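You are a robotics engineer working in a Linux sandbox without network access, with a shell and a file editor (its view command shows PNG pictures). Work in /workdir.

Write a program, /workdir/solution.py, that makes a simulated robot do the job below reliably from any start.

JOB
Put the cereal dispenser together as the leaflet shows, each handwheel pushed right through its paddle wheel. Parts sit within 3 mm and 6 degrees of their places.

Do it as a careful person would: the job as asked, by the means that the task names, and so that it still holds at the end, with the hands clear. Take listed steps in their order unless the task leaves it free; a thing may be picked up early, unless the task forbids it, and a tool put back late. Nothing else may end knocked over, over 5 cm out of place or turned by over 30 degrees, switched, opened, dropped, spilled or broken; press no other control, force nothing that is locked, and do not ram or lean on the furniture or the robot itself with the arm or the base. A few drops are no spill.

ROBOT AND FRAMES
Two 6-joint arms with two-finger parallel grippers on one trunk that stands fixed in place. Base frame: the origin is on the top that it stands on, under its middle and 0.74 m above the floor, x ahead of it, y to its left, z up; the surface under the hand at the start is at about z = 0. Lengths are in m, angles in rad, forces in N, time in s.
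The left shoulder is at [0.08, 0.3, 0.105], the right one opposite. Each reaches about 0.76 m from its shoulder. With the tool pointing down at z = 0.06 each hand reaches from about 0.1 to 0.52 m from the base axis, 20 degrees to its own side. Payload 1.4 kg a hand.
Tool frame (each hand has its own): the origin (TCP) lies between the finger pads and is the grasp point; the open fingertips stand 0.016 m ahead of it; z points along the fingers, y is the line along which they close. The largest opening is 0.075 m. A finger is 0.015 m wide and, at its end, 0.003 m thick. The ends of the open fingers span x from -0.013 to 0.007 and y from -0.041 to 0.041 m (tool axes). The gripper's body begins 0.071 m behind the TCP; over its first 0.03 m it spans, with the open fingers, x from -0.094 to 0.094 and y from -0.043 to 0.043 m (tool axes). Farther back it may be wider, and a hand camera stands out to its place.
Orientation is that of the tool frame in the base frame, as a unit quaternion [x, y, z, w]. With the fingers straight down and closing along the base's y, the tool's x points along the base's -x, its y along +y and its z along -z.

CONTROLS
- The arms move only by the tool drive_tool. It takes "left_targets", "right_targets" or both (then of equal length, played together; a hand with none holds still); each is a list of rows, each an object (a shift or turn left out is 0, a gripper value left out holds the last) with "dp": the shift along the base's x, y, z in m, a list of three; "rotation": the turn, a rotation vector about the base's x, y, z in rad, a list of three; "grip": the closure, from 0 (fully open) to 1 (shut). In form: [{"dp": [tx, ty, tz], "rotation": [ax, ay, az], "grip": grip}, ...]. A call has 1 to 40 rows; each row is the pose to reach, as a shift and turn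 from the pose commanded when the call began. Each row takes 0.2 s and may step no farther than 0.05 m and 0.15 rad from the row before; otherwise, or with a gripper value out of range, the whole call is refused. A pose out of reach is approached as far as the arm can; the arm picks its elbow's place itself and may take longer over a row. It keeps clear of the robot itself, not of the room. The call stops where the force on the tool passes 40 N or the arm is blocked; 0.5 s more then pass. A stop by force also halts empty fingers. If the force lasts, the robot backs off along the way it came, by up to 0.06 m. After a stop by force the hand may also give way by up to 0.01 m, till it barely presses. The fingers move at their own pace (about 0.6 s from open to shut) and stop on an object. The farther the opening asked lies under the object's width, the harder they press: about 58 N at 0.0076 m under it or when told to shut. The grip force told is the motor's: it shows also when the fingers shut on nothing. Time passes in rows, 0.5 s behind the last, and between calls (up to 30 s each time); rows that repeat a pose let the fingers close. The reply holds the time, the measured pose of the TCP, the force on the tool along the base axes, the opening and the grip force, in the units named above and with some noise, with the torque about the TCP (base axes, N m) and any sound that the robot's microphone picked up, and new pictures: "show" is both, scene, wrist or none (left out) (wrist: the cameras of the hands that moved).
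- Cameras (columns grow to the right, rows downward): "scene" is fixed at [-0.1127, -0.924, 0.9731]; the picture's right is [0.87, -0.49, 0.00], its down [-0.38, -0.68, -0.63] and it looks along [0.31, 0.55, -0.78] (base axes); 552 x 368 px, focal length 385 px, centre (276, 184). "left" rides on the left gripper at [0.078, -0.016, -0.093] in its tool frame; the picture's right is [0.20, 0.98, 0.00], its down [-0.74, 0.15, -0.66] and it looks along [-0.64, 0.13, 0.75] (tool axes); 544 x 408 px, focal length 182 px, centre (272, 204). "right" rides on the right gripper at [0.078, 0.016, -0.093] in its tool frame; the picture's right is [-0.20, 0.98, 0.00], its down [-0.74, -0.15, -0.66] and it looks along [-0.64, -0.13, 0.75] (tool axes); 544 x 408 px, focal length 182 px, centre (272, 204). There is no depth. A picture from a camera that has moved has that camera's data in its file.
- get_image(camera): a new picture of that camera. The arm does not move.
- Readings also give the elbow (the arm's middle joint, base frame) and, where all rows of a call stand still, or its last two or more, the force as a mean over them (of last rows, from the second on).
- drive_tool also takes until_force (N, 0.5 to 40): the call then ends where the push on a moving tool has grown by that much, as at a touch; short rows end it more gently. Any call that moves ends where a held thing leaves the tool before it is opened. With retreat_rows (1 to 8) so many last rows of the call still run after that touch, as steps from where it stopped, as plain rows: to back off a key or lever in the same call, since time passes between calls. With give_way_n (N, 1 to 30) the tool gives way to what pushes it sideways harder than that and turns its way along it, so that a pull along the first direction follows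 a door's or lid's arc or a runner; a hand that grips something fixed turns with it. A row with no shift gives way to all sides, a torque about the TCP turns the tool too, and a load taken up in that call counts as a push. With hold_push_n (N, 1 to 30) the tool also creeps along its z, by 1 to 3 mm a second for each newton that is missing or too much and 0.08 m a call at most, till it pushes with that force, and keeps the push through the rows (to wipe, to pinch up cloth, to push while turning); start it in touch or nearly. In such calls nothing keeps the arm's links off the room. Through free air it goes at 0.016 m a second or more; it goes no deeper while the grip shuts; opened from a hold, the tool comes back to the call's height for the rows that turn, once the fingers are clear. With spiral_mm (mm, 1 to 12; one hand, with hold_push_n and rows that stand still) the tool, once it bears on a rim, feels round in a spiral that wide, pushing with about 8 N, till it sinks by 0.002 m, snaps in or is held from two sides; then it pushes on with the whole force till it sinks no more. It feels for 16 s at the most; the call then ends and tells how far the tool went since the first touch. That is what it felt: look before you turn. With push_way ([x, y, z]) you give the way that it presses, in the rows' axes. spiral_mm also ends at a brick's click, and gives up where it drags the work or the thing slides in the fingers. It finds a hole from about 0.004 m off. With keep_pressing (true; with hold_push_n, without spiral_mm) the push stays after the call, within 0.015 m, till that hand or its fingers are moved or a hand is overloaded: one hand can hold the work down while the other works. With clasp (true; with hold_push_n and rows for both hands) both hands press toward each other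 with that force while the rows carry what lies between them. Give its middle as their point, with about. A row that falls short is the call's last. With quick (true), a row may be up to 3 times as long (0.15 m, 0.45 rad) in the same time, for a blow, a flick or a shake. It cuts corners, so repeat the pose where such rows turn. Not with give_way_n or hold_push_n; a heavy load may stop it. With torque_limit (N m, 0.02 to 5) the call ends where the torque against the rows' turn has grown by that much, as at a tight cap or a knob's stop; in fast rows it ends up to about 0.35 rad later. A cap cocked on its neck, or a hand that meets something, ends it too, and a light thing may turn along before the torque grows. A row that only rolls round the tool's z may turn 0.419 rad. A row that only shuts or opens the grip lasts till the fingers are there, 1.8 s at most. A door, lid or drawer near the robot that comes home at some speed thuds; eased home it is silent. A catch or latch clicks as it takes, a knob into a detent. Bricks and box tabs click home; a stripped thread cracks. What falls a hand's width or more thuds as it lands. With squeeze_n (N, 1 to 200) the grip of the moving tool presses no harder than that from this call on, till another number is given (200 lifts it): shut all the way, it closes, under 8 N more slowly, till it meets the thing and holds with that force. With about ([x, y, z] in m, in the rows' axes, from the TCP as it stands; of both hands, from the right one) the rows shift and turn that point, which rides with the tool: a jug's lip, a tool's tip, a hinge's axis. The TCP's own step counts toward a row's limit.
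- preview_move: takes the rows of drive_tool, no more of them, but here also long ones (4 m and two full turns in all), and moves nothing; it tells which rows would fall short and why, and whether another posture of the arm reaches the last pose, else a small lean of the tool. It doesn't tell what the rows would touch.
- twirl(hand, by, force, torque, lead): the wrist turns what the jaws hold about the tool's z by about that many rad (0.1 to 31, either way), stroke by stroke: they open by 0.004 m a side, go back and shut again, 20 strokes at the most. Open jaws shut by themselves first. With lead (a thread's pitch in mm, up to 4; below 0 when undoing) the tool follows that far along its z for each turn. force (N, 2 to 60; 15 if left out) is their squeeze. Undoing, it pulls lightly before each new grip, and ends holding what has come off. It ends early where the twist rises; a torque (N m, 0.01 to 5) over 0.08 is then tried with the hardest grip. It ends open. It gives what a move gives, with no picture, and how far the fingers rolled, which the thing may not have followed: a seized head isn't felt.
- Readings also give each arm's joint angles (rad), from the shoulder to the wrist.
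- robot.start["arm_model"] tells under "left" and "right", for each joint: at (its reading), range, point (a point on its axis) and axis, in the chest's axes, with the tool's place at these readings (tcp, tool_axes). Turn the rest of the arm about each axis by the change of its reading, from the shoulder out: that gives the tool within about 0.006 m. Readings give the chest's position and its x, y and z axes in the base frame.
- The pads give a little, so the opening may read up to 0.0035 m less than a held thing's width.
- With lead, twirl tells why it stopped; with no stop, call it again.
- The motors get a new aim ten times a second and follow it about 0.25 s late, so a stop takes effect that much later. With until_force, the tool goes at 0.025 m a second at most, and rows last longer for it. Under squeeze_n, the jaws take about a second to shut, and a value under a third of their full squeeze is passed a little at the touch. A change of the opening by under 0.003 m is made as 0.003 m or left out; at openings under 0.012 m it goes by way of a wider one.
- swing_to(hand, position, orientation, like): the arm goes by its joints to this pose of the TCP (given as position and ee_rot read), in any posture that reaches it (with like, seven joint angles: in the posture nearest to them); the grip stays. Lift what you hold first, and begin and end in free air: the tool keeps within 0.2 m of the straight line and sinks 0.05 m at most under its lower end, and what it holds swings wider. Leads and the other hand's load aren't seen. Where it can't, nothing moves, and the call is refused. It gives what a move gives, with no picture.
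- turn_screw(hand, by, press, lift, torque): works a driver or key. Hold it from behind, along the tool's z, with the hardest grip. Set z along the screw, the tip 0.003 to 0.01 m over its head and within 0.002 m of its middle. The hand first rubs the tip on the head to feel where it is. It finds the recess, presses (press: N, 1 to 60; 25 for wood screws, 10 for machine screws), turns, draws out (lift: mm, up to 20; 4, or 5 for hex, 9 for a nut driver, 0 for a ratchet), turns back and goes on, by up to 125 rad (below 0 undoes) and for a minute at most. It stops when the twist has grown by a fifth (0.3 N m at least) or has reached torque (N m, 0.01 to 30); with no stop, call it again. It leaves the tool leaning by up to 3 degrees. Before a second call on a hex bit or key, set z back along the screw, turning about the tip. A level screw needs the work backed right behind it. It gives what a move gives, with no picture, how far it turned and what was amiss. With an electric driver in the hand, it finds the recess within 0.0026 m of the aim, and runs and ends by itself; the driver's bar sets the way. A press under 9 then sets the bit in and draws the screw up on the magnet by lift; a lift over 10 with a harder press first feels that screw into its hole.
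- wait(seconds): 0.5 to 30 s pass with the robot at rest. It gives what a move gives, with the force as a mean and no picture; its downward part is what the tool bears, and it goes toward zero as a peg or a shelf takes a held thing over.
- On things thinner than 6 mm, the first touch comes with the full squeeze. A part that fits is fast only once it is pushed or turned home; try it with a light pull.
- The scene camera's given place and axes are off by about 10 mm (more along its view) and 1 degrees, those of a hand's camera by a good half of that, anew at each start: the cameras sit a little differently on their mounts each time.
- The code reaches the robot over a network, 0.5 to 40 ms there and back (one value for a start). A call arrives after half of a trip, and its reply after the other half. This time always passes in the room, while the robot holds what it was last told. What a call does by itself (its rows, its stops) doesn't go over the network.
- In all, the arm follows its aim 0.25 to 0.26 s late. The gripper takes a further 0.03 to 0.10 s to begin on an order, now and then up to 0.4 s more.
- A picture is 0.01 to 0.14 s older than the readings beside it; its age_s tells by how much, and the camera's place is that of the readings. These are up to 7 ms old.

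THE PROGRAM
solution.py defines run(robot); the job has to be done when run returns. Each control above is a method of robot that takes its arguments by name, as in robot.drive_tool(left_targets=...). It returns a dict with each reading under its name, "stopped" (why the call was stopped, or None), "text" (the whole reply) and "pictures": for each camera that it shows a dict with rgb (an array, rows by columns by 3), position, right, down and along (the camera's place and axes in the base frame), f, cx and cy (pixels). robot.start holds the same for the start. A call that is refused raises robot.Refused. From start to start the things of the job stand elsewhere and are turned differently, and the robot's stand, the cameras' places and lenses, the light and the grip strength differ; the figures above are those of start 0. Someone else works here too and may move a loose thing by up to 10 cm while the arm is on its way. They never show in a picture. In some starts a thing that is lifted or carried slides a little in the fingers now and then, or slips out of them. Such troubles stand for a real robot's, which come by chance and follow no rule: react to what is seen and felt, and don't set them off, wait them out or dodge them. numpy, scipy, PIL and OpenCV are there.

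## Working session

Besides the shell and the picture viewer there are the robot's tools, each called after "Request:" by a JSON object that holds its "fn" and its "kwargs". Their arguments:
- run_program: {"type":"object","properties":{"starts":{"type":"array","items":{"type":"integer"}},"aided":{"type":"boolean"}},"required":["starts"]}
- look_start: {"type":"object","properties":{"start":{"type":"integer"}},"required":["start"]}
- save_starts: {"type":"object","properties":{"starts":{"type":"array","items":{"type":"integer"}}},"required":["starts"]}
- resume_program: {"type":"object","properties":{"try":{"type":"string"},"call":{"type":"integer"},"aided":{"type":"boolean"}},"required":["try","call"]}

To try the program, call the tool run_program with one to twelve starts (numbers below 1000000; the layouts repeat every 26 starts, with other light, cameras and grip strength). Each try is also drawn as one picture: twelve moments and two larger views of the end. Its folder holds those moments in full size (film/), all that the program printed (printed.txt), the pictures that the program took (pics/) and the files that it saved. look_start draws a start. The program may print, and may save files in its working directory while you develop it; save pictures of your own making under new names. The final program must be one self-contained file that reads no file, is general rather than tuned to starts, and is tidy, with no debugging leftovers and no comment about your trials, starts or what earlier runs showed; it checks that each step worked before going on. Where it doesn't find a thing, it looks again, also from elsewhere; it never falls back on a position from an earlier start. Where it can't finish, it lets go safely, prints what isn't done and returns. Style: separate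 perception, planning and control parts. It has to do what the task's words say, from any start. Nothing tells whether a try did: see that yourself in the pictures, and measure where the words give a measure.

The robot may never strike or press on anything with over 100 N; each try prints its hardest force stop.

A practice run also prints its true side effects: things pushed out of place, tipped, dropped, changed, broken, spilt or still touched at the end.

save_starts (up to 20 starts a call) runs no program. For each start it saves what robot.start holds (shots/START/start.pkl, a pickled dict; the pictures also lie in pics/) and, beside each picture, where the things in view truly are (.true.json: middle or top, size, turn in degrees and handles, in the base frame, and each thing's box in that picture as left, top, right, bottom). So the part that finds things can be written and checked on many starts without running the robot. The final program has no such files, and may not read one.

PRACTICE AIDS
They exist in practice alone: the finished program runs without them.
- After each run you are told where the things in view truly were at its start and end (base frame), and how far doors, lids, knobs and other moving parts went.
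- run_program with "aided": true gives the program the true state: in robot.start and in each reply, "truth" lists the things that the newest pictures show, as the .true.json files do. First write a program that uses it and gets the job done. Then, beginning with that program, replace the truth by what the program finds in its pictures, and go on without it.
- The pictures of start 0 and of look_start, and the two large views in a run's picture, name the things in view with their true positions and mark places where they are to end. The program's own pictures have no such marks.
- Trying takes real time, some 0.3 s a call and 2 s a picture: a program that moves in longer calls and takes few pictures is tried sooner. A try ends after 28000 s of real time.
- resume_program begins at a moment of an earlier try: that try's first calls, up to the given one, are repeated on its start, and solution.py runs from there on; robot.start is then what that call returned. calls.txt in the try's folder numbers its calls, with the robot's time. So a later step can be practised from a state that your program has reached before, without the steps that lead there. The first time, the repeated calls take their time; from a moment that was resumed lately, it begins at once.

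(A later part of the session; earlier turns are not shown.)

```bash
cd /workdir; cat src/j_room.py src/m_control.py; tools/lg 022 370
```

```text
# ======================================================================================
# Planning: keeping clear of the room
# ======================================================================================

FIXTURES = [(at(0, 0, 55), (48, 48, 55)), (at(-45, 0, 250), (45, 30, 150)),
            (at(60, 300, 10), (36, 100, 10)), (at(60, -300, 10), (36, 100, 10)),
            (at(470, 100, 0, rot_y(25 * DEG)) @ at(50, 0, 150), (50, 350, 150))]
FAR_ENOUGH, FINGER_TRUST, OVERHEAD = 0.06, 6 * MM, 0.165
LEVERS = np.array([0.5, 0.5, 0.4, 0.3, 0.25, 0.15])


class Room:
    """Boxes around the fixtures, the parts of a layout and the arm that rests."""

    def __init__(self, layout, extras):
        boxes = [(pose, np.array(half) * MM, None) for pose, half in FIXTURES + extras]
        boxes += [(pose @ frame(centre), half, part) for part, pose in layout.items() for centre, half in part.kind.shape.boxes]
        poses, self.halves, self.owners = (np.array(column) for column in zip(*boxes))
        self.centres, self.axes = poses[:, :3, 3], poses[:, :3, :3]
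        self.reach = (np.abs(self.axes) @ self.halves[..., None])[..., 0] + FAR_ENOUGH

    def gaps(self, points, trusted=()):
        """Each point's distance from the nearest box; the trusted parts count as a little farther off."""
        flat = points.reshape(-1, 3)
        near = np.all((self.centres + self.reach > flat.min(0)) & (self.centres - self.reach < flat.max(0)), 1)
        axes = self.axes[near].transpose(2, 0, 1)
        local = axes.astype(np.float32) @ flat.T.astype(np.float32) - np.sum(axes * self.centres[near], 2, np.float32)[..., None]
        outside = np.maximum(np.abs(local) - self.halves[near].T[..., None].astype(np.float32), 0)
        distances = np.sqrt(np.sum(outside * outside, 0))
        distances[[owner in trusted for owner in self.owners[near]]] += FINGER_TRUST
        return distances.min(0, initial=1.0).reshape(points.shape[:-1])

    def floor_gaps(self, points, below=0.14, cell=4 * MM):
        """Each point's distance, as seen from above, from the boxes that begin below that height."""
        free = np.ones(np.ceil((TABLE_HIGH - TABLE_LOW) / cell).astype(int)[::-1], np.uint8)
        signs = np.stack(np.meshgrid(*3 * [(-1, 1)]), -1).reshape(-1, 3)
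        for centre, axes, half in zip(self.centres, self.axes, self.halves):
            corners = centre + signs * half @ axes.T
            if corners[:, 2].min() < below:
                cv2.fillConvexPoly(free, cv2.convexHull(np.round((corners[:, :2] - TABLE_LOW) / cell).astype(np.int32)), 0)
        gaps = cv2.distanceTransform(np.pad(free[1:-1, 1:-1], 1), cv2.DIST_L2, 5) * cell
        cells = np.clip(np.round((points[..., :2] - TABLE_LOW) / cell).astype(int), 0, np.array(free.shape[::-1]) - 1)
        return gaps[cells[..., 1], cells[..., 0]]


class Body:
    """An arm in a room, with its opening and the points of what it carries, in the tool's axes."""

    def __init__(self, tool, room, opening, load=np.zeros((0, 3))):
        self.hand, self.spare, self.room, self.laden = tool.hand, tool.spare, room, len(load) > 0
        self.balls = np.concatenate([gripper_balls(tool.hand, opening), np.c_[load, np.full(len(load), 2 * MM)]])

    def clearance(self, q, trusted=None):
        """The least gap to the room and to the arm itself. Fingers may come near the trusted parts and the table."""
        points, axes, tool = arm_chain(self.hand, q)
        hand, radii, links = carry(tool, self.balls[:, :3]), self.balls[:, 3], link_centres(points, axes)
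        fingers, rest = hand[:, :FINGER_COUNT], hand[:, FINGER_COUNT:]
        credit = 0.0 if trusted is None else FINGER_TRUST
        own = np.concatenate([points[:, :1], points[:, :1] - 0.055 * UP, links[:, :5]], 1)
        gaps = [np.minimum(self.room.gaps(fingers, trusted or ()), fingers[..., 2] + credit) - radii[:FINGER_COUNT],
                np.minimum(self.room.gaps(rest), rest[..., 2]) - radii[FINGER_COUNT:],
                self.room.gaps(links) - LINK_RADII,
                (norm(hand[:, :, None] - own[:, None]) - np.r_[0.048, 0.045, LINK_RADII[:5]]).min(2) - radii]
        return np.minimum(np.concatenate(gaps, 1).min(1), FAR_ENOUGH)


def posture(hand, azimuth, radius, height, pitch):
    """Joint angles that put the tool that far from the shoulder's axis and over the table, leaning outward."""
    pose = frame(arm_root(hand) * [1, 1, 0], rot_z(azimuth)) @ frame(np.stack([radius, 0 * radius, height], -1), rot_y(-pitch) @ FINGERS_DOWN)
    return joints_for(hand, pose)


def arm_boxes(hand, q):
    """Boxes, as (pose, half sizes in millimetres), around an arm."""
    points, axes, tool = arm_chain(hand, q)
    boxes = [(frame(centre), 3 * [radius / MM]) for centre, radius in zip(link_centres(points, axes), LINK_RADII)]
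    return boxes + [(frame(arm_root(hand) - 0.03 * UP), (48, 48, 78)), (tool @ at(6, 0, -115), (103, 50, 50)),
                    (tool @ at(-30, 0, -26), (45, 50, 42))]


def between(start, end, spacing):
    shares = np.linspace(0, 1, int(np.abs(end - start) @ LEVERS / spacing) + 2)
    return start + shares[:, None] * (end - start)


def dense(path, spacing):
    return np.concatenate([between(a, b, spacing)[:-1] for a, b in zip(path, path[1:])] + [path[-1:]])


class Route:
    """Finds a way between two postures. An empty hand keeps over the height of all loose things where it can."""

    def __init__(self, body, start, goal):
        self.body, self.ends, self.climb = body, np.array([start, goal]), 0.0
        self.end_gaps, self.end_tools = body.clearance(self.ends), tool_pose(body.hand, self.ends)

    def lay_nodes(self):
        """Postures near each end, and travelling postures in between."""
        body, tools = self.body, self.end_tools
        nearby = [shifted(tool, height * way) for tool in tools for way in (UP, -tool[:3, 2])
                  for height in (0.015, 0.03, 0.05, 0.08, 0.11)]
        random = np.random.default_rng(0)
        for tool in tools:
            sizes = random.uniform(0.1, 1, (130, 1))
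            shifts = sizes * (0.13 * UP + 0.05 * random.normal(size=(130, 3)))
            twists = Rotation.from_rotvec(sizes * 0.25 * random.normal(size=(130, 3))).as_matrix()
            nearby += list(frame(tool[:3, 3] + shifts, twists @ tool[:3, :3]))
        radius, height, pitch = np.meshgrid(np.arange(0.13, 0.42, 0.07), np.arange(0.07, 0.45, 0.06), np.arange(0, 61, 20) * DEG)
        levels = posture(body.hand, 0.0, radius.ravel(), height.ravel(), pitch.ravel())
        nodes, groups = [joints_for(body.hand, np.array(nearby))], [-1 - np.arange(len(nearby))]
        for heading in self.ends[:, 0]:
            for roll in self.ends[:, 5]:
                nodes.append(np.c_[np.full(len(levels), heading), levels[:, 1:5], np.full(len(levels), roll)])
                groups.append(np.arange(len(levels)))
        usable = body.spare(np.concatenate(nodes)) > 0.07
        self.nodes, self.groups = np.concatenate(nodes)[usable], np.concatenate(groups)[usable]

    def slack(self, q, margin):
        """The clearance beyond the margin, which shrinks toward the two ends."""
        travel = np.abs(q[:, None] - self.ends) @ LEVERS
        gaps = self.body.clearance(q) - np.minimum((self.end_gaps - 3 * MM + 0.06 * travel).min(1), margin)
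        places, ends = tool_pose(self.body.hand, q)[:, :3, 3], self.end_tools[:, :3, 3]
        lowest = (ends[:, 2] - 0.05 + self.climb * norm(places[:, None, :2] - ends[:, :2])).min(1)
        return np.minimum(gaps, places[:, 2] - np.minimum(lowest, OVERHEAD))

    def is_straight(self, margin):
        return self.passable(*self.ends, margin)

    def passable(self, a, b, margin):
        q = between(a, b, 0.015)
        return all(len(part) == 0 or self.slack(part, margin).min() >= 0 for part in (q[2::4], q))

    def search(self, margin, patience=120):
        clear = self.slack(self.nodes, margin) >= 0
        nodes, groups = np.concatenate([self.ends, self.nodes[clear]]), np.r_[-1000, -1001, self.groups[clear]]
        places = tool_pose(self.body.hand, nodes)[:, :3, 3]
        lengths = norm((nodes[:, None] - nodes) * LEVERS) + norm(places[:, None] - places)
        linked = (np.argsort(np.argsort(lengths, 1), 1) < 12) | (groups[:, None] == groups)
        lengths, checked = (lengths + 0.01) * (linked | linked.T), set()
        for _ in range(patience):
            before = dijkstra(csr_matrix(lengths), indices=1, return_predecessors=True)[1]
            if before[0] < 0:
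                break
            path = [0]
            while path[-1] != 1:
                path.append(before[path[-1]])
            failed = [(a, b) for a, b in zip(path, path[1:])
                      if (a, b) not in checked and not self.passable(nodes[a], nodes[b], margin)]
            if not failed:
                return self.shortened(list(nodes[path]), margin)
            checked.update(zip(path, path[1:]))
            for a, b in failed:
                lengths[a, b] = lengths[b, a] = 0
        return None

    def shortened(self, path, margin):
        for k in range(len(path) - 2):
            for skip in range(len(path) - 1, k + 1, -1):
                if self.passable(path[k], path[skip], margin):
                    del path[k + 1:skip]
                    break

    def find(self):
        self.lay_nodes()
        for self.climb, margin in ((1.4, 0.028), (0.0, 0.028), (0.0, 0.018), (0.0, 0.01), (0.0, 0.006))[self.body.laden:]:
            path = self.ends if self.is_straight(margin) else self.search(margin)
            if path is not None:
                return path
        return None


# ======================================================================================
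# Control: moving an arm and its fingers
# ======================================================================================

TREMOR = np.array([1.3, 1.0, -1.0, 1.0, 1.0, 1.0])
ROW_SHIFT, ROW_TURN, MOST_ROWS = 0.048, 0.145, 40


class Trouble(Exception):
    """Something did not work as planned."""


class Change(Trouble):
    """A thing has moved or slipped, so the plan no longer holds."""


class DeadEnd(Exception):
    """The job cannot be finished."""


def dead_bands(q):
    """How far each joint's aim has to lead before it moves; shoulder and elbow stick more as they bear more."""
    upper = UPPER_ARM * np.sin(q[..., 1])
    fore = (rot_y(q[..., 1] + q[..., 2] - np.pi / 2) @ FOREARM)[..., 0]
    bands = np.zeros(q.shape) + [0.4, 0.4, 0.7, 1.3, 1.0, 0.82]
    bands[..., 1] += np.abs(4.5 * upper + 3.0 * fore + 0.1)
    bands[..., 2] += np.abs(2.1 * fore)
    return bands * DEG


def paced(q, durations):
    """Resamples postures so that each step lasts one row; the durations of the given steps are in rows."""
    clock = np.r_[0, np.cumsum(durations + 1e-9)]
    ticks = np.linspace(0, clock[-1], int(np.ceil(clock[-1])) + 1)[1:]
    return np.stack([np.interp(ticks, clock, joint) for joint in q.T], 1)


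class Arm:
    """Drives one arm to true poses. Its aim is the posture last commanded, as the motors read it."""

    def __init__(self, robot, world, hand):
        self.robot, self.world, self.hand, self.tool = robot, world, hand, world.tools[hand]
        self.aim, self.reply, self.vigour = self.tool.q.copy(), robot.start, np.ones(6)

    def send(self, rows, grip=None):
        base, poses = tool_pose(self.hand, self.aim), tool_pose(self.hand, rows)
        targets = [{"dp": (pose[:3, 3] - base[:3, 3]).tolist(), "rotation": rot_log(pose[:3, :3] @ base[:3, :3].T).tolist()}
                   for pose in poses]
        if grip is not None:
            targets[0]["grip"] = float(np.clip(1 - grip / WIDEST, 0, 1))
        self.reply = self.robot.drive_tool(**{self.hand + "_targets": targets})
        self.world.note(self.reply)
        hitch = self.reply["stopped"] or ("short by" in self.reply["text"] and "out of reach")
        self.aim = self.tool.q.copy() if hitch else rows[-1].copy()
        if hitch:
            raise Trouble(f"the {self.hand} arm stopped: {hitch}")

    def drive(self, rows, grip=None):
        """Runs through postures, as the motors read them, with more rows where a step is too long."""
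        steps, rows = [], np.clip(rows, LOWER + 1.2 * DEG, UPPER - 1.2 * DEG)
        for a, b in zip([self.aim, *rows], rows):
            poses = tool_pose(self.hand, np.array([a, b]))
            count = int(max(apart(*poses) / ROW_SHIFT, angle_between(*poses) / ROW_TURN)) + 1
            steps += list(np.linspace(a, b, count + 1)[1:])
        for chunk in np.array_split(np.array(steps), (len(steps) - 1) // MOST_ROWS + 1):
            self.send(chunk, grip)

    def trembling(self, rows, tail):
        """Adds the small to and fro that frees the joints from their friction, dying away over the tail."""
        sizes = np.r_[np.full(len(rows), 1.65), np.linspace(1.95, 1.05, tail), 0]
        rows = np.concatenate([rows, np.repeat(rows[-1:], tail + 1, 0)])
        return rows + (sizes * (-1) ** np.arange(len(rows)))[:, None] * TREMOR * self.vigour * dead_bands(rows)

    def learn_from_rest(self):
        """In free air and after a tremor the arm should rest where it is aimed; a joint that stuck needs more vigour."""
        errors = self.tool.q - self.aim
        self.vigour = np.clip(self.vigour + 0.15 * ramp(np.abs(errors), 0.25 * DEG, 0.5 * DEG) - 0.03, 0.95, 1.35)
        self.aim += 0.6 * errors

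    def travel(self, path, body, grip=None, settle=False):
        """Follows true postures, slower where little room is left and toward the ends."""
        q = dense(path, 0.006)
        poses = tool_pose(self.hand, q)
        turns_by = angle_between(poses[1:], poses[:-1])
        strides = np.maximum(apart(poses[1:], poses[:-1]), 0.2 * turns_by)
        gone = np.cumsum(strides)
        speeds = np.minimum(np.clip(0.8 * body.clearance(q[1:]), 0.011, 0.04), 0.01 + 0.6 * np.minimum(gone, gone[-1] - gone))
        rows = paced(q, np.maximum(strides / speeds, np.maximum(turns_by, np.abs(np.diff(q, axis=0)).max(1)) / 0.125))
        lead = 0.8 * dead_bands(rows) * np.tanh(np.diff(rows, axis=0, prepend=q[:1]) / 0.006)
        rows = rows - self.tool.misreading()
        self.drive(np.concatenate([rows + lead, self.trembling(rows[-1:], 7) if settle else rows[-1:] + lead[-1:]]), grip)
        self.aim = np.clip(self.aim, self.tool.q - 3 * DEG, self.tool.q + 3 * DEG)
        if settle:
            self.learn_from_rest()

    def glide(self, targets, step=4 * MM, tail=8, free=True):
        """Moves the tool straight through true poses, freed from friction."""
        poses = [self.tool.pose()]
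        for target in targets:
            start = poses[-1]
            count = int(max(apart(start, target), 0.12 * angle_between(start, target)) / step) + 1
            poses += [blend(start, target, share) for share in np.linspace(0, 1, count + 1)[1:]]
        rows = joints_for(self.hand, np.array(poses[1:])) - self.tool.misreading()
        lead = 0.2 * dead_bands(rows) * np.tanh(np.diff(rows, axis=0, prepend=self.tool.q[None]) / 0.006)
        lead[-1] = 0
        self.drive(self.trembling(rows + lead, tail))
        if free:
            self.learn_from_rest()

    def circle(self, target, along, radius):
        """Leads the tool once round a true pose, across the way along which it presses."""
        across = np.linalg.svd(along[None])[2][1:]
        angles = np.linspace(0, 2.5 * np.pi, 11)
        radii = radius * np.r_[0.6, np.ones(9), 0.5]
        shifts = radii[:, None] * np.c_[np.cos(angles), np.sin(angles)] @ across
        rows = joints_for(self.hand, shifted(target, np.r_[shifts, [0 * along]])) - self.tool.misreading()
        self.drive(self.trembling(rows, 2))

    def relax(self):
        self.drive(self.tool.q[None])

    def grip(self, opening):
        self.send(self.aim[None], opening)
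/workdir/runs/022_start1
370 751 look right ho 0.63/437 !grli 0.24/242
373 759 grip 0 -> 2.4
375 761 LOST green lid right [ 430. -451. 15.] T [285.9 104.6 16. ] yaw -20 tilt 0 z [0.0, 0.032] bel [ 1. -3. -2.] st [0.255, -0.199]
375 761 look right ho 0.51/346 !grli 0.25/238
377 766 FOUND green lid scene [ 429. -452. 16.] T [285.9 104.6 16. ] yaw -20 tilt 0 z [0.0, 0.032] bel [ 2. -3. -1.] st [0.255, -0.199]
377 766 look scene !pawh 0.04/18 +grli 0.66/65
378 766 look right !st 0.00/0 !br 0.00/0 ho 0.52/346
380 768 look right !st 0.26/10 br 0.61/73 !pawh 0.13/139 ho 0.53/346 ch 0.49/176 !pawh 0.03/128
382 774 misfit@11 4.1 -2.6 [-1.5 -3.5 -2.8 -0.8 0.1 0.4]
383 777 misfit@11 2.7 -2.7 [-0.6 -2.5 -2.8 -0.5 -0.1 0.1]
384 780 misfit@11 0.9 -1.4 [-0.1 -0.9 -1.6 -0.5 -0.2 -0. ]
385 780 look right !st 0.23/10 br 0.57/55 !pawh 0.05/189 ho 0.58/346 ch 0.37/215 !pawh 0.01/130
385 780 misfit@11 0.3 -2.0 [ 0.2 0.2 -2.3 -0.6 -0.4 -0.1]
386 783 misfit@0 3.9 4.8 [ 0.5 3.9 4.4 1.5 -0.1 -0. ]
387 786 circle 0.002 F [1.7, -2.8, 0.4]
387 786 misfit@0 3.7 5.0 [0. 3.7 4.5 1.7 0.3 0.1]
388 790 circle 0.0035 F [-1.5, 1.1, 2.6]
388 790 misfit@0 4.0 5.2 [ 1.3 3.5 4.8 1.7 0.2 -0.4]
389 794 circle 0.005 F [-3.1, 2.2, 1.6]
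390 794 look right !st 0.23/11 br 0.64/49 !pawh 0.05/177 ho 0.56/311 ch 0.34/210 !pawh 0.02/138
390 794 misfit@0 2.0 5.5 [-1.7 -0.5 4.3 4.5 -0.7 -0.4]
390 794 misfit@0 2.0 5.5 [-1.7 -0.5 4.3 4.5 -0.7 -0.4]
392 799 misfit@11 2.2 -0.2 [ 1.3 -1.2 -0.2 -0. -0.1 -0.6]
393 801 misfit@11 1.2 1.3 [ 0.9 -0.6 1.2 -0.1 0. -0.2]
394 804 misfit@11 1.2 1.2 [-0. 1.1 1.1 0.3 0.1 0.1]
395 804 look right st 0.38/14 br 0.44/36 !pawh 0.08/193 ho 0.55/346 ch 0.42/192 !pawh 0.01/111
395 804 misfit@11 12.7 2.1 [ 0.5 10.5 1.2 -2.6 0.7 4. ]
396 808 misfit@11 3.5 1.0 [-2.3 2.2 0.9 0.4 0. 0.6]
397 810 misfit@11 0.4 -0.7 [ 0.3 -0.2 -0.8 -0.2 -0.1 0.1]
398 810 look right !st 0.51/11 br 0.64/49 !pawh 0.02/176 ho 0.57/346 ch 0.37/213 !pawh 0.01/141
398 810 misfit@11 4.8 -1.7 [-0.9 -3.3 -1.9 -0.8 0.1 -2.3]
399 814 misfit@11 2.4 0.3 [ 1.7 -1.1 0.3 -0.1 -0. -0.6]
400 816 misfit@11 1.2 -0.3 [-1. 0.4 -0.4 0. 0.1 0.2]
401 819 misfit@11 0.7 0.4 [-0.5 -0.2 0.4 0.1 0.1 0.2]
402 819 look right !st 0.43/11 br 0.60/45 !pawh 0.06/186 ho 0.57/347 ch 0.38/211 !pawh 0.01/124
402 819 misfit@11 0.9 -0.1 [-0.3 -0.8 -0.1 0.1 0.1 -0.1]
403 822 misfit@0 1.9 0.9 [ 1.1 1.3 0.7 0.5 0. -0.3]
404 822 look right !st 0.41/10 br 0.63/59 !pawh 0.03/177 ho 0.54/310 !ch 0.33/217 !pawh 0.02/138
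404 822 misfit@0 1.6 0.6 [ 0.6 1.2 0.5 0.3 0.1 -0.4]
406 824 grip 15 -> 14.7
408 827 look right !pawh 0.04/104 ho 0.64/434
408 827 DONE hopper [-0.2 1.5 -0. -0.2 -0.2 -0.4] T [ 60. 1.6 231. ] yaw 0 tilt 0 z [0.166, 0.296] bel [ 1. -3. -2.] st [0.255, -0.199]
Trying again, as the left arm stopped: out of reach.
Trying again, as the left arm stopped: out of reach.
Trying again, as the left arm stopped: out of reach.
Trying again, as the left arm stopped: out of reach.
```

```bash
cd /workdir; cat src/d_parts.py src/f_world.py
```

```text
# ======================================================================================
# The parts: how they look, lie and may be held
# ======================================================================================

def turns(rotate, count):
    return turned(rotate(np.arange(count) * 2 * np.pi / count))


class Grasp:
    """The tool's pose in a part's axes, with the width gripped and the opening to come in with.

    A grasp that is only planned keeps the full margins; one that has been made needs just a share of them.
    """

    def __init__(self, pose, width, opening, cost=0.0, margins=1.0):
        self.pose, self.width, self.opening, self.cost, self.margins = pose, width, opening, cost, margins

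    def release(self):
        return min(self.opening, self.width + 13 * MM)


def pinches(spot, depth, width, opening, leans, best_lean=0, cost=0.0):
    """Grasps that close along the spot's y, with the fingertips that far below it, at each lean."""
    tip = np.array([(6, 0, 16), (-3, 0, 16), (-11, 0, 11), (-29, 0, -11), (-65, 0, -51)])
    found = []
    for lean in leans:
        rotation = rot_y(-lean * DEG) @ FINGERS_DOWN
        height = -depth - (tip @ rotation.T)[:, 2].min()
        back = -(rotation @ [-1, 0, 16 - min(depth / 2, 8)])[0]
        found.append(Grasp(spot @ at(back, 0, height, rotation), width * MM, opening * MM, cost + ((lean - best_lean) / 40) ** 2))
    return found


class Kind:
    """What alike parts share.

    Lies are the poses in which such a part rests on the table, and marks are spots of a known colour.
    The fingers may come at it slanted sideways by one of the slants; it then tips up as they close.
    """

    def __init__(self, shape, symmetries, lies, grasps, marks=None, slants=(0,)):
        self.shape, self.symmetries, self.lies, self.grasps = shape, symmetries, lies, grasps
        self.slants, self.skin = np.array(slants) * DEG, shape.skin()
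        corners = shape.triangles.reshape(-1, 3)
        self.middle = (corners.min(0) + corners.max(0)) / 2
        self.radius = norm(corners - self.middle).max()
        self.marks = marks or [(shape.colour, self.middle)]


ACROSS = turned(rot_z(np.pi / 2))
WINDOW_X, PIN_X, HOLE_Z = 60, 128, 51


def stand_kind():
    s = Shape("steel")
    s.block(139.7, 62.1, 3.7, 16, bevel=2.8)
    s.keep_clear(140, 62, 0, 20)
    for side in (-1, 1):
        s.block(8.6, 29, 16, 109.4, at(side * PIN_X), caps=(0, 1), unseen=(0,), bevel=0.8)
        s.loft([(circle(4.9, 12), 109.4), (circle(4.9, 12), 130)], at(side * PIN_X), caps=(0, 1), round_sides=True,
               unseen=(0,), bevel=2)
        s.block(89.4, 1.35, 16, 19.8, at(0, side * 43), caps=(0, 1))
        s.block(1.35, 29.4, 16, 19.8, at(side * 103), caps=(0, 1))
        s.block(27.9, 6.3, 5.1, 16.15, at(side * WINDOW_X, -56), colour="green" if side > 0 else "orange")
        s.keep_clear(8.5, 28.5, 18, 110, side * PIN_X)
        s.keep_clear(5, 5, 110, 130, side * PIN_X)
    grasps = [g for side in (-1, 1) for turn in turns(rot_z, 2)
              for g in pinches(at(side * PIN_X, 0, 109.5) @ ACROSS @ turn, 40, 16.4, 45, (-20, 0, 20))]
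    marks = [("orange", np.array([-WINDOW_X, -56, 16]) * MM), ("green", np.array([WINDOW_X, -56, 16]) * MM)]
    return Kind(s, turns(rot_z, 1), [at()], grasps, marks)


def tray_kind():
    s = Shape("black")
    outer, inner = square(100.2, 40.2, 7.2), square(97.3, 37.3, 4.3)
    s.loft([(outer, 0), (outer, 20), (inner, 20), (inner, 2.5)], round_sides=True, soft=(0, 1, 2), unseen=(3,), bevel=(7, 0, 0, 0))
    s.keep_clear(100, 40, 0, 2.5)
    s.keep_walls_clear(100, 40, 2.5, 20)
    grasps = [g for turn in turns(rot_z, 2) for x in (0, -15, 15, -45, 45)
              for g in pinches(at(x, 38.8, 20) @ turn, 14, 2.5, 30, range(-40, 41, 10), 0, (x / 30) ** 2)]
    grasps += [g for turn in turns(rot_z, 2)
               for g in pinches(at(98.5, 0, 20) @ ACROSS @ turn, 14, 2.5, 30, range(-30, 41, 10), 0, 1.5)]
    return Kind(s, turns(rot_z, 2), [at()], grasps, slants=(0, -8, 8, -16, 16))


def bridge_kind():
    s = Shape("black")
    edge = [(-140, -22), (-96, -22), (-96, -36), (-24, -36), (-24, -18), (24, -18), (24, -36), (96, -36), (96, -22), (140, -22)]
    outline = np.array(edge + [(-x, -y) for x, y in edge])
    s.loft([(outline, -5.8), (outline, 5.8)], solid=False)
    for facing in (-1, 1):
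        s.plate(24, 18, 6 * facing, facing=facing)
        for side in (-1, 1):
            s.plate(22, 22, 6 * facing, at(side * 118), facing)
            s.mark(circle(5.5, 12), at(side * PIN_X, 0, 6 * facing, rot_x((1 - facing) * np.pi / 2)))
            for bar in (-1, 1):
                s.plate(36, 6.9, 6 * facing, at(side * WINDOW_X, bar * 29.1), facing)
                s.plate(6.9, 22.2, 6 * facing, at(side * WINDOW_X + bar * 29.1), facing)
    for side in (-1, 1):
        s.loft([(square(22.2, 22.2), 5.8), (square(22.2, 22.2), -5.8)], at(side * WINDOW_X), caps=(1, -1), solid=False)
        s.keep_clear(36, 36, -6, 6, side * WINDOW_X)
        s.keep_clear(22, 22, -6, 6, side * 118)
    s.keep_clear(24, 18, -6, 6)
    symmetries = np.concatenate([turns(rot_z, 2), turns(rot_z, 2) @ turned(rot_x(np.pi))])
    return Kind(s, symmetries, [at(z=6)], pinches(at(z=6), 10.5, 36, 58, range(-30, 31, 10), -10),
                slants=(0, -6, 6, -12, 12))


def chute_kind():
    s = Shape("white")
    outer, inner, spout, bore = square(29, 29, 3.7), square(25.9, 25.9, 0.5), square(20.4, 20.4, 1), square(17.5, 17.5, 0.5)
    s.loft([(spout, 0), (spout, 16), (outer, 16), (outer, 66), (inner, 66), (inner, 26), (bore, 16), (bore, 0)],
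           caps=(0, 0), round_sides=True, unseen=(1, 5, 6))
    for side in (-1, 1):
        s.mark(circle(4.5, 12), at(0, side * 29, HOLE_Z, rot_x(-side * np.pi / 2)))
    s.keep_walls_clear(29, 29, 16, 66)
    s.keep_clear(21, 21, 0, 16)
    grasps = [g for turn in turns(rot_z, 4)[:2] for g in pinches(at(z=66) @ turn, 22, 58, 75, range(-30, 41, 10), 5)]
    return Kind(s, turns(rot_z, 2), [at()], grasps)


def paddle_kind():
    s = Shape("red")
    s.loft([(circle(7.3, 12), -25.3), (circle(7.3, 12), 25.3)], ALONG_Y, round_sides=True)
    for turn in turns(rot_z, 6):
        s.block(6.75, 1.1, -19.25, 19.25, ALONG_Y @ turn @ at(14.05))
    for side in (-1, 1):
        s.mark(circle(4.4, 12), at(0, side * 25.3, 0, rot_x(-side * np.pi / 2)))
    s.keep_clear(12, 25, -19, 19)
    s.keep_clear(21, 19, -3, 3)
    symmetries = np.concatenate([turns(rot_y, 6), turns(rot_y, 6) @ turned(rot_z(np.pi))])
    return Kind(s, symmetries, [at(z=18.7)], pinches(at(z=18.5) @ ACROSS, 11, 22.7, 40, range(-20, 31, 10), 0))


def handwheel_kind(colour):
    s = Shape(colour)
    s.loft([(circle(17), -42.3), (circle(17), -21.4)], ALONG_Y, round_sides=True, bevel=2.6)
    s.loft([(circle(7, 12), -21.4), (circle(7, 12), -18.7)], ALONG_Y, caps=(0, 1), round_sides=True, unseen=(0,))
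    s.loft([(circle(4.07, 12), -18.7), (circle(4.07, 12), 39), (circle(2.7, 12), 42.5)], ALONG_Y, caps=(0, 1),
           round_sides=True, soft=(1, 2), colour="white")
    s.keep_clear(15, 11, -15, 15, 0, -32)
    s.keep_clear(4, 32, -4, 4, 0, 10.5)
    grasps = [g for turn in turns(rot_z, 2)
              for g in pinches(at(0, -34, 5) @ ACROSS @ turn, 11, 34.4, 56, range(-30, 51, 10), 0)]
    return Kind(s, turns(rot_y, 24), [at(z=17)], grasps, [(colour, np.array([0, -32, 0]) * MM)])


def hopper_kind():
    s = Shape("haze", clear=True)
    s.loft([(square(24.4, 24.4), 0), (square(24.4, 24.4), 11.6), (square(46.6, 46.6), 39.3), (square(46.6, 46.6), 130),
            (square(45.3, 45.3), 130)], caps=(0, 0))
    s.keep_walls_clear(47.5, 47.5, 30, 130)
    s.keep_clear(28, 28, 0, 30)
    grasps = [g for turn in turns(rot_z, 2) for g in pinches(at(0, 46, 130) @ turn, 24, 2, 30, range(-50, 51, 10), 20)]
    return Kind(s, turns(rot_z, 4), [at()], grasps)


def lid_kind(colour):
    s = Shape(colour)
    s.block(43, 43, 0, 7.5, unseen=(1,))
    s.block(48.5, 48.5, 7.5, 10.3, bevel=1)
    s.loft([(circle(9), 10.3), (circle(9.4), 23), (circle(11.7), 29.6), (circle(11.7), 31.7)], caps=(0, 1), round_sides=True, soft=(1, 2))
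    s.keep_clear(48.5, 48.5, 0, 10)
    s.keep_clear(9, 9, 10, 32)
    grasps = [g for turn in turns(rot_z, 24)[:6] for g in pinches(at(z=31.7) @ turn, 17, 21.5, 48, range(-50, 51, 10), 20)]
    return Kind(s, turns(rot_z, 4), [at()], grasps, [(colour, np.array([0, 0, 11]) * MM)])


def finger_shape(hand, opening):
    """The fingers as their camera sees them; the carriage and the body only hide."""
    s, half = Shape("finger"), opening / MM / 2
    for side in (-1, 1):
        root = -67 if side == -SIDES[hand] else -61.5
        rings = [(np.array([(6, 0.3), (6, thick), (6 - wide, thick), (6 - wide, hollow)]) + [0, half], z)
                 for z, wide, thick, hollow in ((root, 85, 23.3, 3.2), (-50.5, 71, 23.8, 3.2), (-10.6, 35.4, 7.3, 0.8),
                                                (11, 16.7, 3.3, 0), (16, 8.9, 2.4, -0.2))]
        s.loft([((ring * [1, side])[::side], z) for ring, z in rings], round_sides=True, soft=(4,), unseen=(0, 1, 2, 3))
    count = len(s.edges)
    s.block(8, 20, -80, -60.5, at(-2, -SIDES[hand] * (half - 17)))
    s.block(20, 14, -80, -60, at(-70, SIDES[hand] * (half + 10)))
    s.block(47, 49, -100, -70, at(-44))
    s.edges, s.outline_only = s.edges[:count], s.outline_only[:count]
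    return s


# ======================================================================================
# Perception: what is believed about the arms, the cameras and the parts (a Kalman filter)
# ======================================================================================

class Belief:
    """The joint covariance of the errors of everything that is estimated."""

    def __init__(self):
        self.covariance, self.members = np.zeros((0, 0)), []

    def enrol(self, member, deviations):
        start = len(self.covariance)
        self.covariance = np.pad(self.covariance, (0, len(deviations)))
        self.members.append(member)
        slots = slice(start, len(self.covariance))
        self.covariance[slots, slots] = np.diag(deviations ** 2)
        return slots

    def change(self, slots, mapping, added):
        self.covariance[slots] = mapping @ self.covariance[slots]
        self.covariance[:, slots] = self.covariance[:, slots] @ mapping.T
        self.covariance[slots, slots] += added

    def doubt(self, twists, floor):
        return twists @ self.covariance @ twists.T + np.diag(floor ** 2)

    def learn(self, twists, fit, floor):
        weights, pull = fit.likelihood()
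        gain = self.covariance @ twists.T @ np.linalg.inv(np.eye(6) + weights @ self.doubt(twists, floor))
        self.covariance -= gain @ weights @ twists @ self.covariance
        self.covariance = (self.covariance + self.covariance.T) / 2
        change = gain @ pull
        for member in self.members:
            member.correct(change[member.slots])


class Node:
    """A pose that is estimated relative to its parent, or to the robot's base if it has none."""

    def __init__(self, belief, parent, local, deviations):
        self.belief, self.parent, self.local = belief, parent, local
        self.slots = belief.enrol(self, deviations)

    def pose(self):
        return self.local if self.parent is None else self.parent.pose() @ self.local

    def twists(self):
        """The twist of this pose, in its own axes, for each of the belief's errors."""
        if self.parent is None:
            out = np.zeros((6, len(self.belief.covariance)))
        else:
            out = adjoint(inverse(self.local)) @ self.parent.twists()
        out[:, self.slots] += np.eye(6)
        return out

    def correct(self, change):
        self.local = nudged(self.local, change)

    def looseness(self, deviations):
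        """The covariance of a doubt given in the parent's axes; what a tool holds turns about the fingers."""
        back = inverse(self.local)
        root = adjoint(back if isinstance(self.parent, Tool) else turned(back[:3, :3])) * deviations
        return root @ root.T

    def loosen(self, deviations, kept=1.0):
        self.belief.change(self.slots, kept * np.eye(6), self.looseness(deviations))

    def put(self, parent, local, deviations):
        self.parent, self.local = parent, local
        self.loosen(deviations, kept=0.0)


class Tool:
    """Where a tool truly is: its joints read wrong by a fixed part and by one that changes with posture."""

    FIXED = np.array([1.5, 1.5, 1.5, 1.8, 1.8, 2.5]) * DEG
    CHANGING = np.array([0.2, 0.3, 0.3, 0.35, 0.35, 0.35]) * DEG

    def __init__(self, belief, hand, q, opening):
        self.belief, self.hand, self.q, self.opening = belief, hand, q, opening
        self.errors = np.zeros(12)
        self.slots = belief.enrol(self, np.r_[self.FIXED, self.CHANGING])

    def misreading(self):
        return self.errors[:6] + self.errors[6:]

    def joints(self):
        return self.q + self.misreading()

    def pose(self):
        return tool_pose(self.hand, self.joints())

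    def spare(self, q):
        """The joints' room in a true posture; their stops go by the readings."""
        return joint_room(q - self.misreading())

    def twists(self):
        out = np.zeros((6, len(self.belief.covariance)))
        out[:, self.slots] = np.tile(jacobian(self.hand, self.joints(), self.pose()), 2)
        return out

    def correct(self, change):
        self.errors += change

    def moved(self, q, opening):
        kept = np.exp(-min(0.02, 4 * norm(q - self.q)) - norm(q - self.q) / 1.2)
        self.errors[6:] *= kept
        changing = slice(self.slots.start + 6, self.slots.stop)
        self.belief.change(changing, kept * np.eye(6), np.diag(self.CHANGING ** 2 * (1 - kept ** 2)))
        self.q, self.opening = q, opening


class Part(Node):
    """A part of the dispenser. Its parent is the tool that holds it or the part that it sits on."""

    def __init__(self, belief, name, kind):
        super().__init__(belief, None, at(), np.zeros(6))
        self.name, self.kind, self.known = name, kind, False
        self.misses = self.sightings = self.credit = self.holes_seen = self.times_moved = 0
        self.grasp, self.fallen = None, False

    def held(self):
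        return isinstance(self.parent, Tool)

    def middle(self):
        return carry(self.pose(), self.kind.middle)

    def lay(self, pose, shift, turn):
        """Believes the part to lie on the table, within that many millimetres and degrees."""
        self.put(None, pose, spread((shift, shift, 0.3), (0.3, 0.3, turn)))
        self.known, self.misses = True, 0

    def lose(self):
        """Believes the part to have fallen from where it was."""
        self.put(None, self.pose(), spread(50, 30))
        self.known, self.fallen = False, True

    def relabel(self, pose, wanted):
        """Takes that one of its alike orientations which brings the pose nearest to the wanted one."""
        self.turn_axes(self.kind.symmetries[np.argmin(angle_between(pose @ self.kind.symmetries, wanted))])

    def turn_axes(self, turn):
        self.local = self.local @ turn
        self.belief.change(self.slots, adjoint(inverse(turn)), 0.0)

    def overlaps(self, other):
        points = carry(inverse(other.pose()) @ self.pose(), self.kind.skin)
        low, high = other.kind.skin.min(0) + 4 * MM, other.kind.skin.max(0) - 4 * MM
        return np.mean(np.all((points > low - [0, 0, 0.01]) & (points < high), 1)) > 0.12


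def joints_read(reply, hand):
    """The posture as the motors read it; the tool's pose tells it more steadily than the joints' angles."""
    return joints_for(hand, frame(reply[hand + "_position"], Rotation.from_quat(reply[hand + "_ee_rot"]).as_matrix()))


SPARE_HOPPERS = 2


class World:
    """Everything that is believed. At first it has room for more hoppers than there are, as they are easily mistaken."""

    def __init__(self, start):
        self.belief = Belief()
        self.tools = {hand: Tool(self.belief, hand, joints_read(start, hand), start[hand + "_finger_gap"]) for hand in SIDES}
        self.cameras = {"scene": Node(self.belief, None, View(start["pictures"]["scene"]).told_pose, spread((9, 9, 15), 1.0))}
        for hand, tool in self.tools.items():
            mount = inverse(tool.pose()) @ View(start["pictures"][hand]).told_pose
            self.cameras[hand] = Node(self.belief, tool, mount, spread((4.5, 4.5, 7), 0.55))
        chute, paddle, hopper = chute_kind(), paddle_kind(), hopper_kind()
        kinds = [("stand", stand_kind()), ("tray", tray_kind()), ("bridge", bridge_kind())]
        for colour in ("orange", "green"):
            kinds += [("chute", chute), ("paddle wheel", paddle), ("hopper", hopper),
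                      (colour + " handwheel", handwheel_kind(colour)), (colour + " lid", lid_kind(colour))]
        self.parts = [Part(self.belief, name, kind) for name, kind in kinds + SPARE_HOPPERS * [("hopper", hopper)]]
        self.rests, self.setbacks = [], []

    def note(self, reply):
        for hand, tool in self.tools.items():
            tool.moved(joints_read(reply, hand), reply[hand + "_finger_gap"])

    def named(self, name):
        return [part for part in self.parts if part.name == name]

    def known(self):
        return [part for part in self.parts if part.known]

    def best_hoppers(self):
        return sorted(self.named("hopper"), key=lambda part: -part.credit * part.known)[:2]

    def drop_spares(self):
        self.parts = [part for part in self.parts if part.name != "hopper" or part in self.best_hoppers()]

    def missing(self):
        """The parts whose places are not known for sure."""
        parts = [part for part in self.parts if part.name != "hopper"] + self.best_hoppers()
        return [part for part in parts if not part.known or part.misses and part.parent is None or part.sightings < 1 + part.kind.shape.clear]

    def layout(self):
        return {part: part.pose() for part in self.known() if not part.held()}
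```

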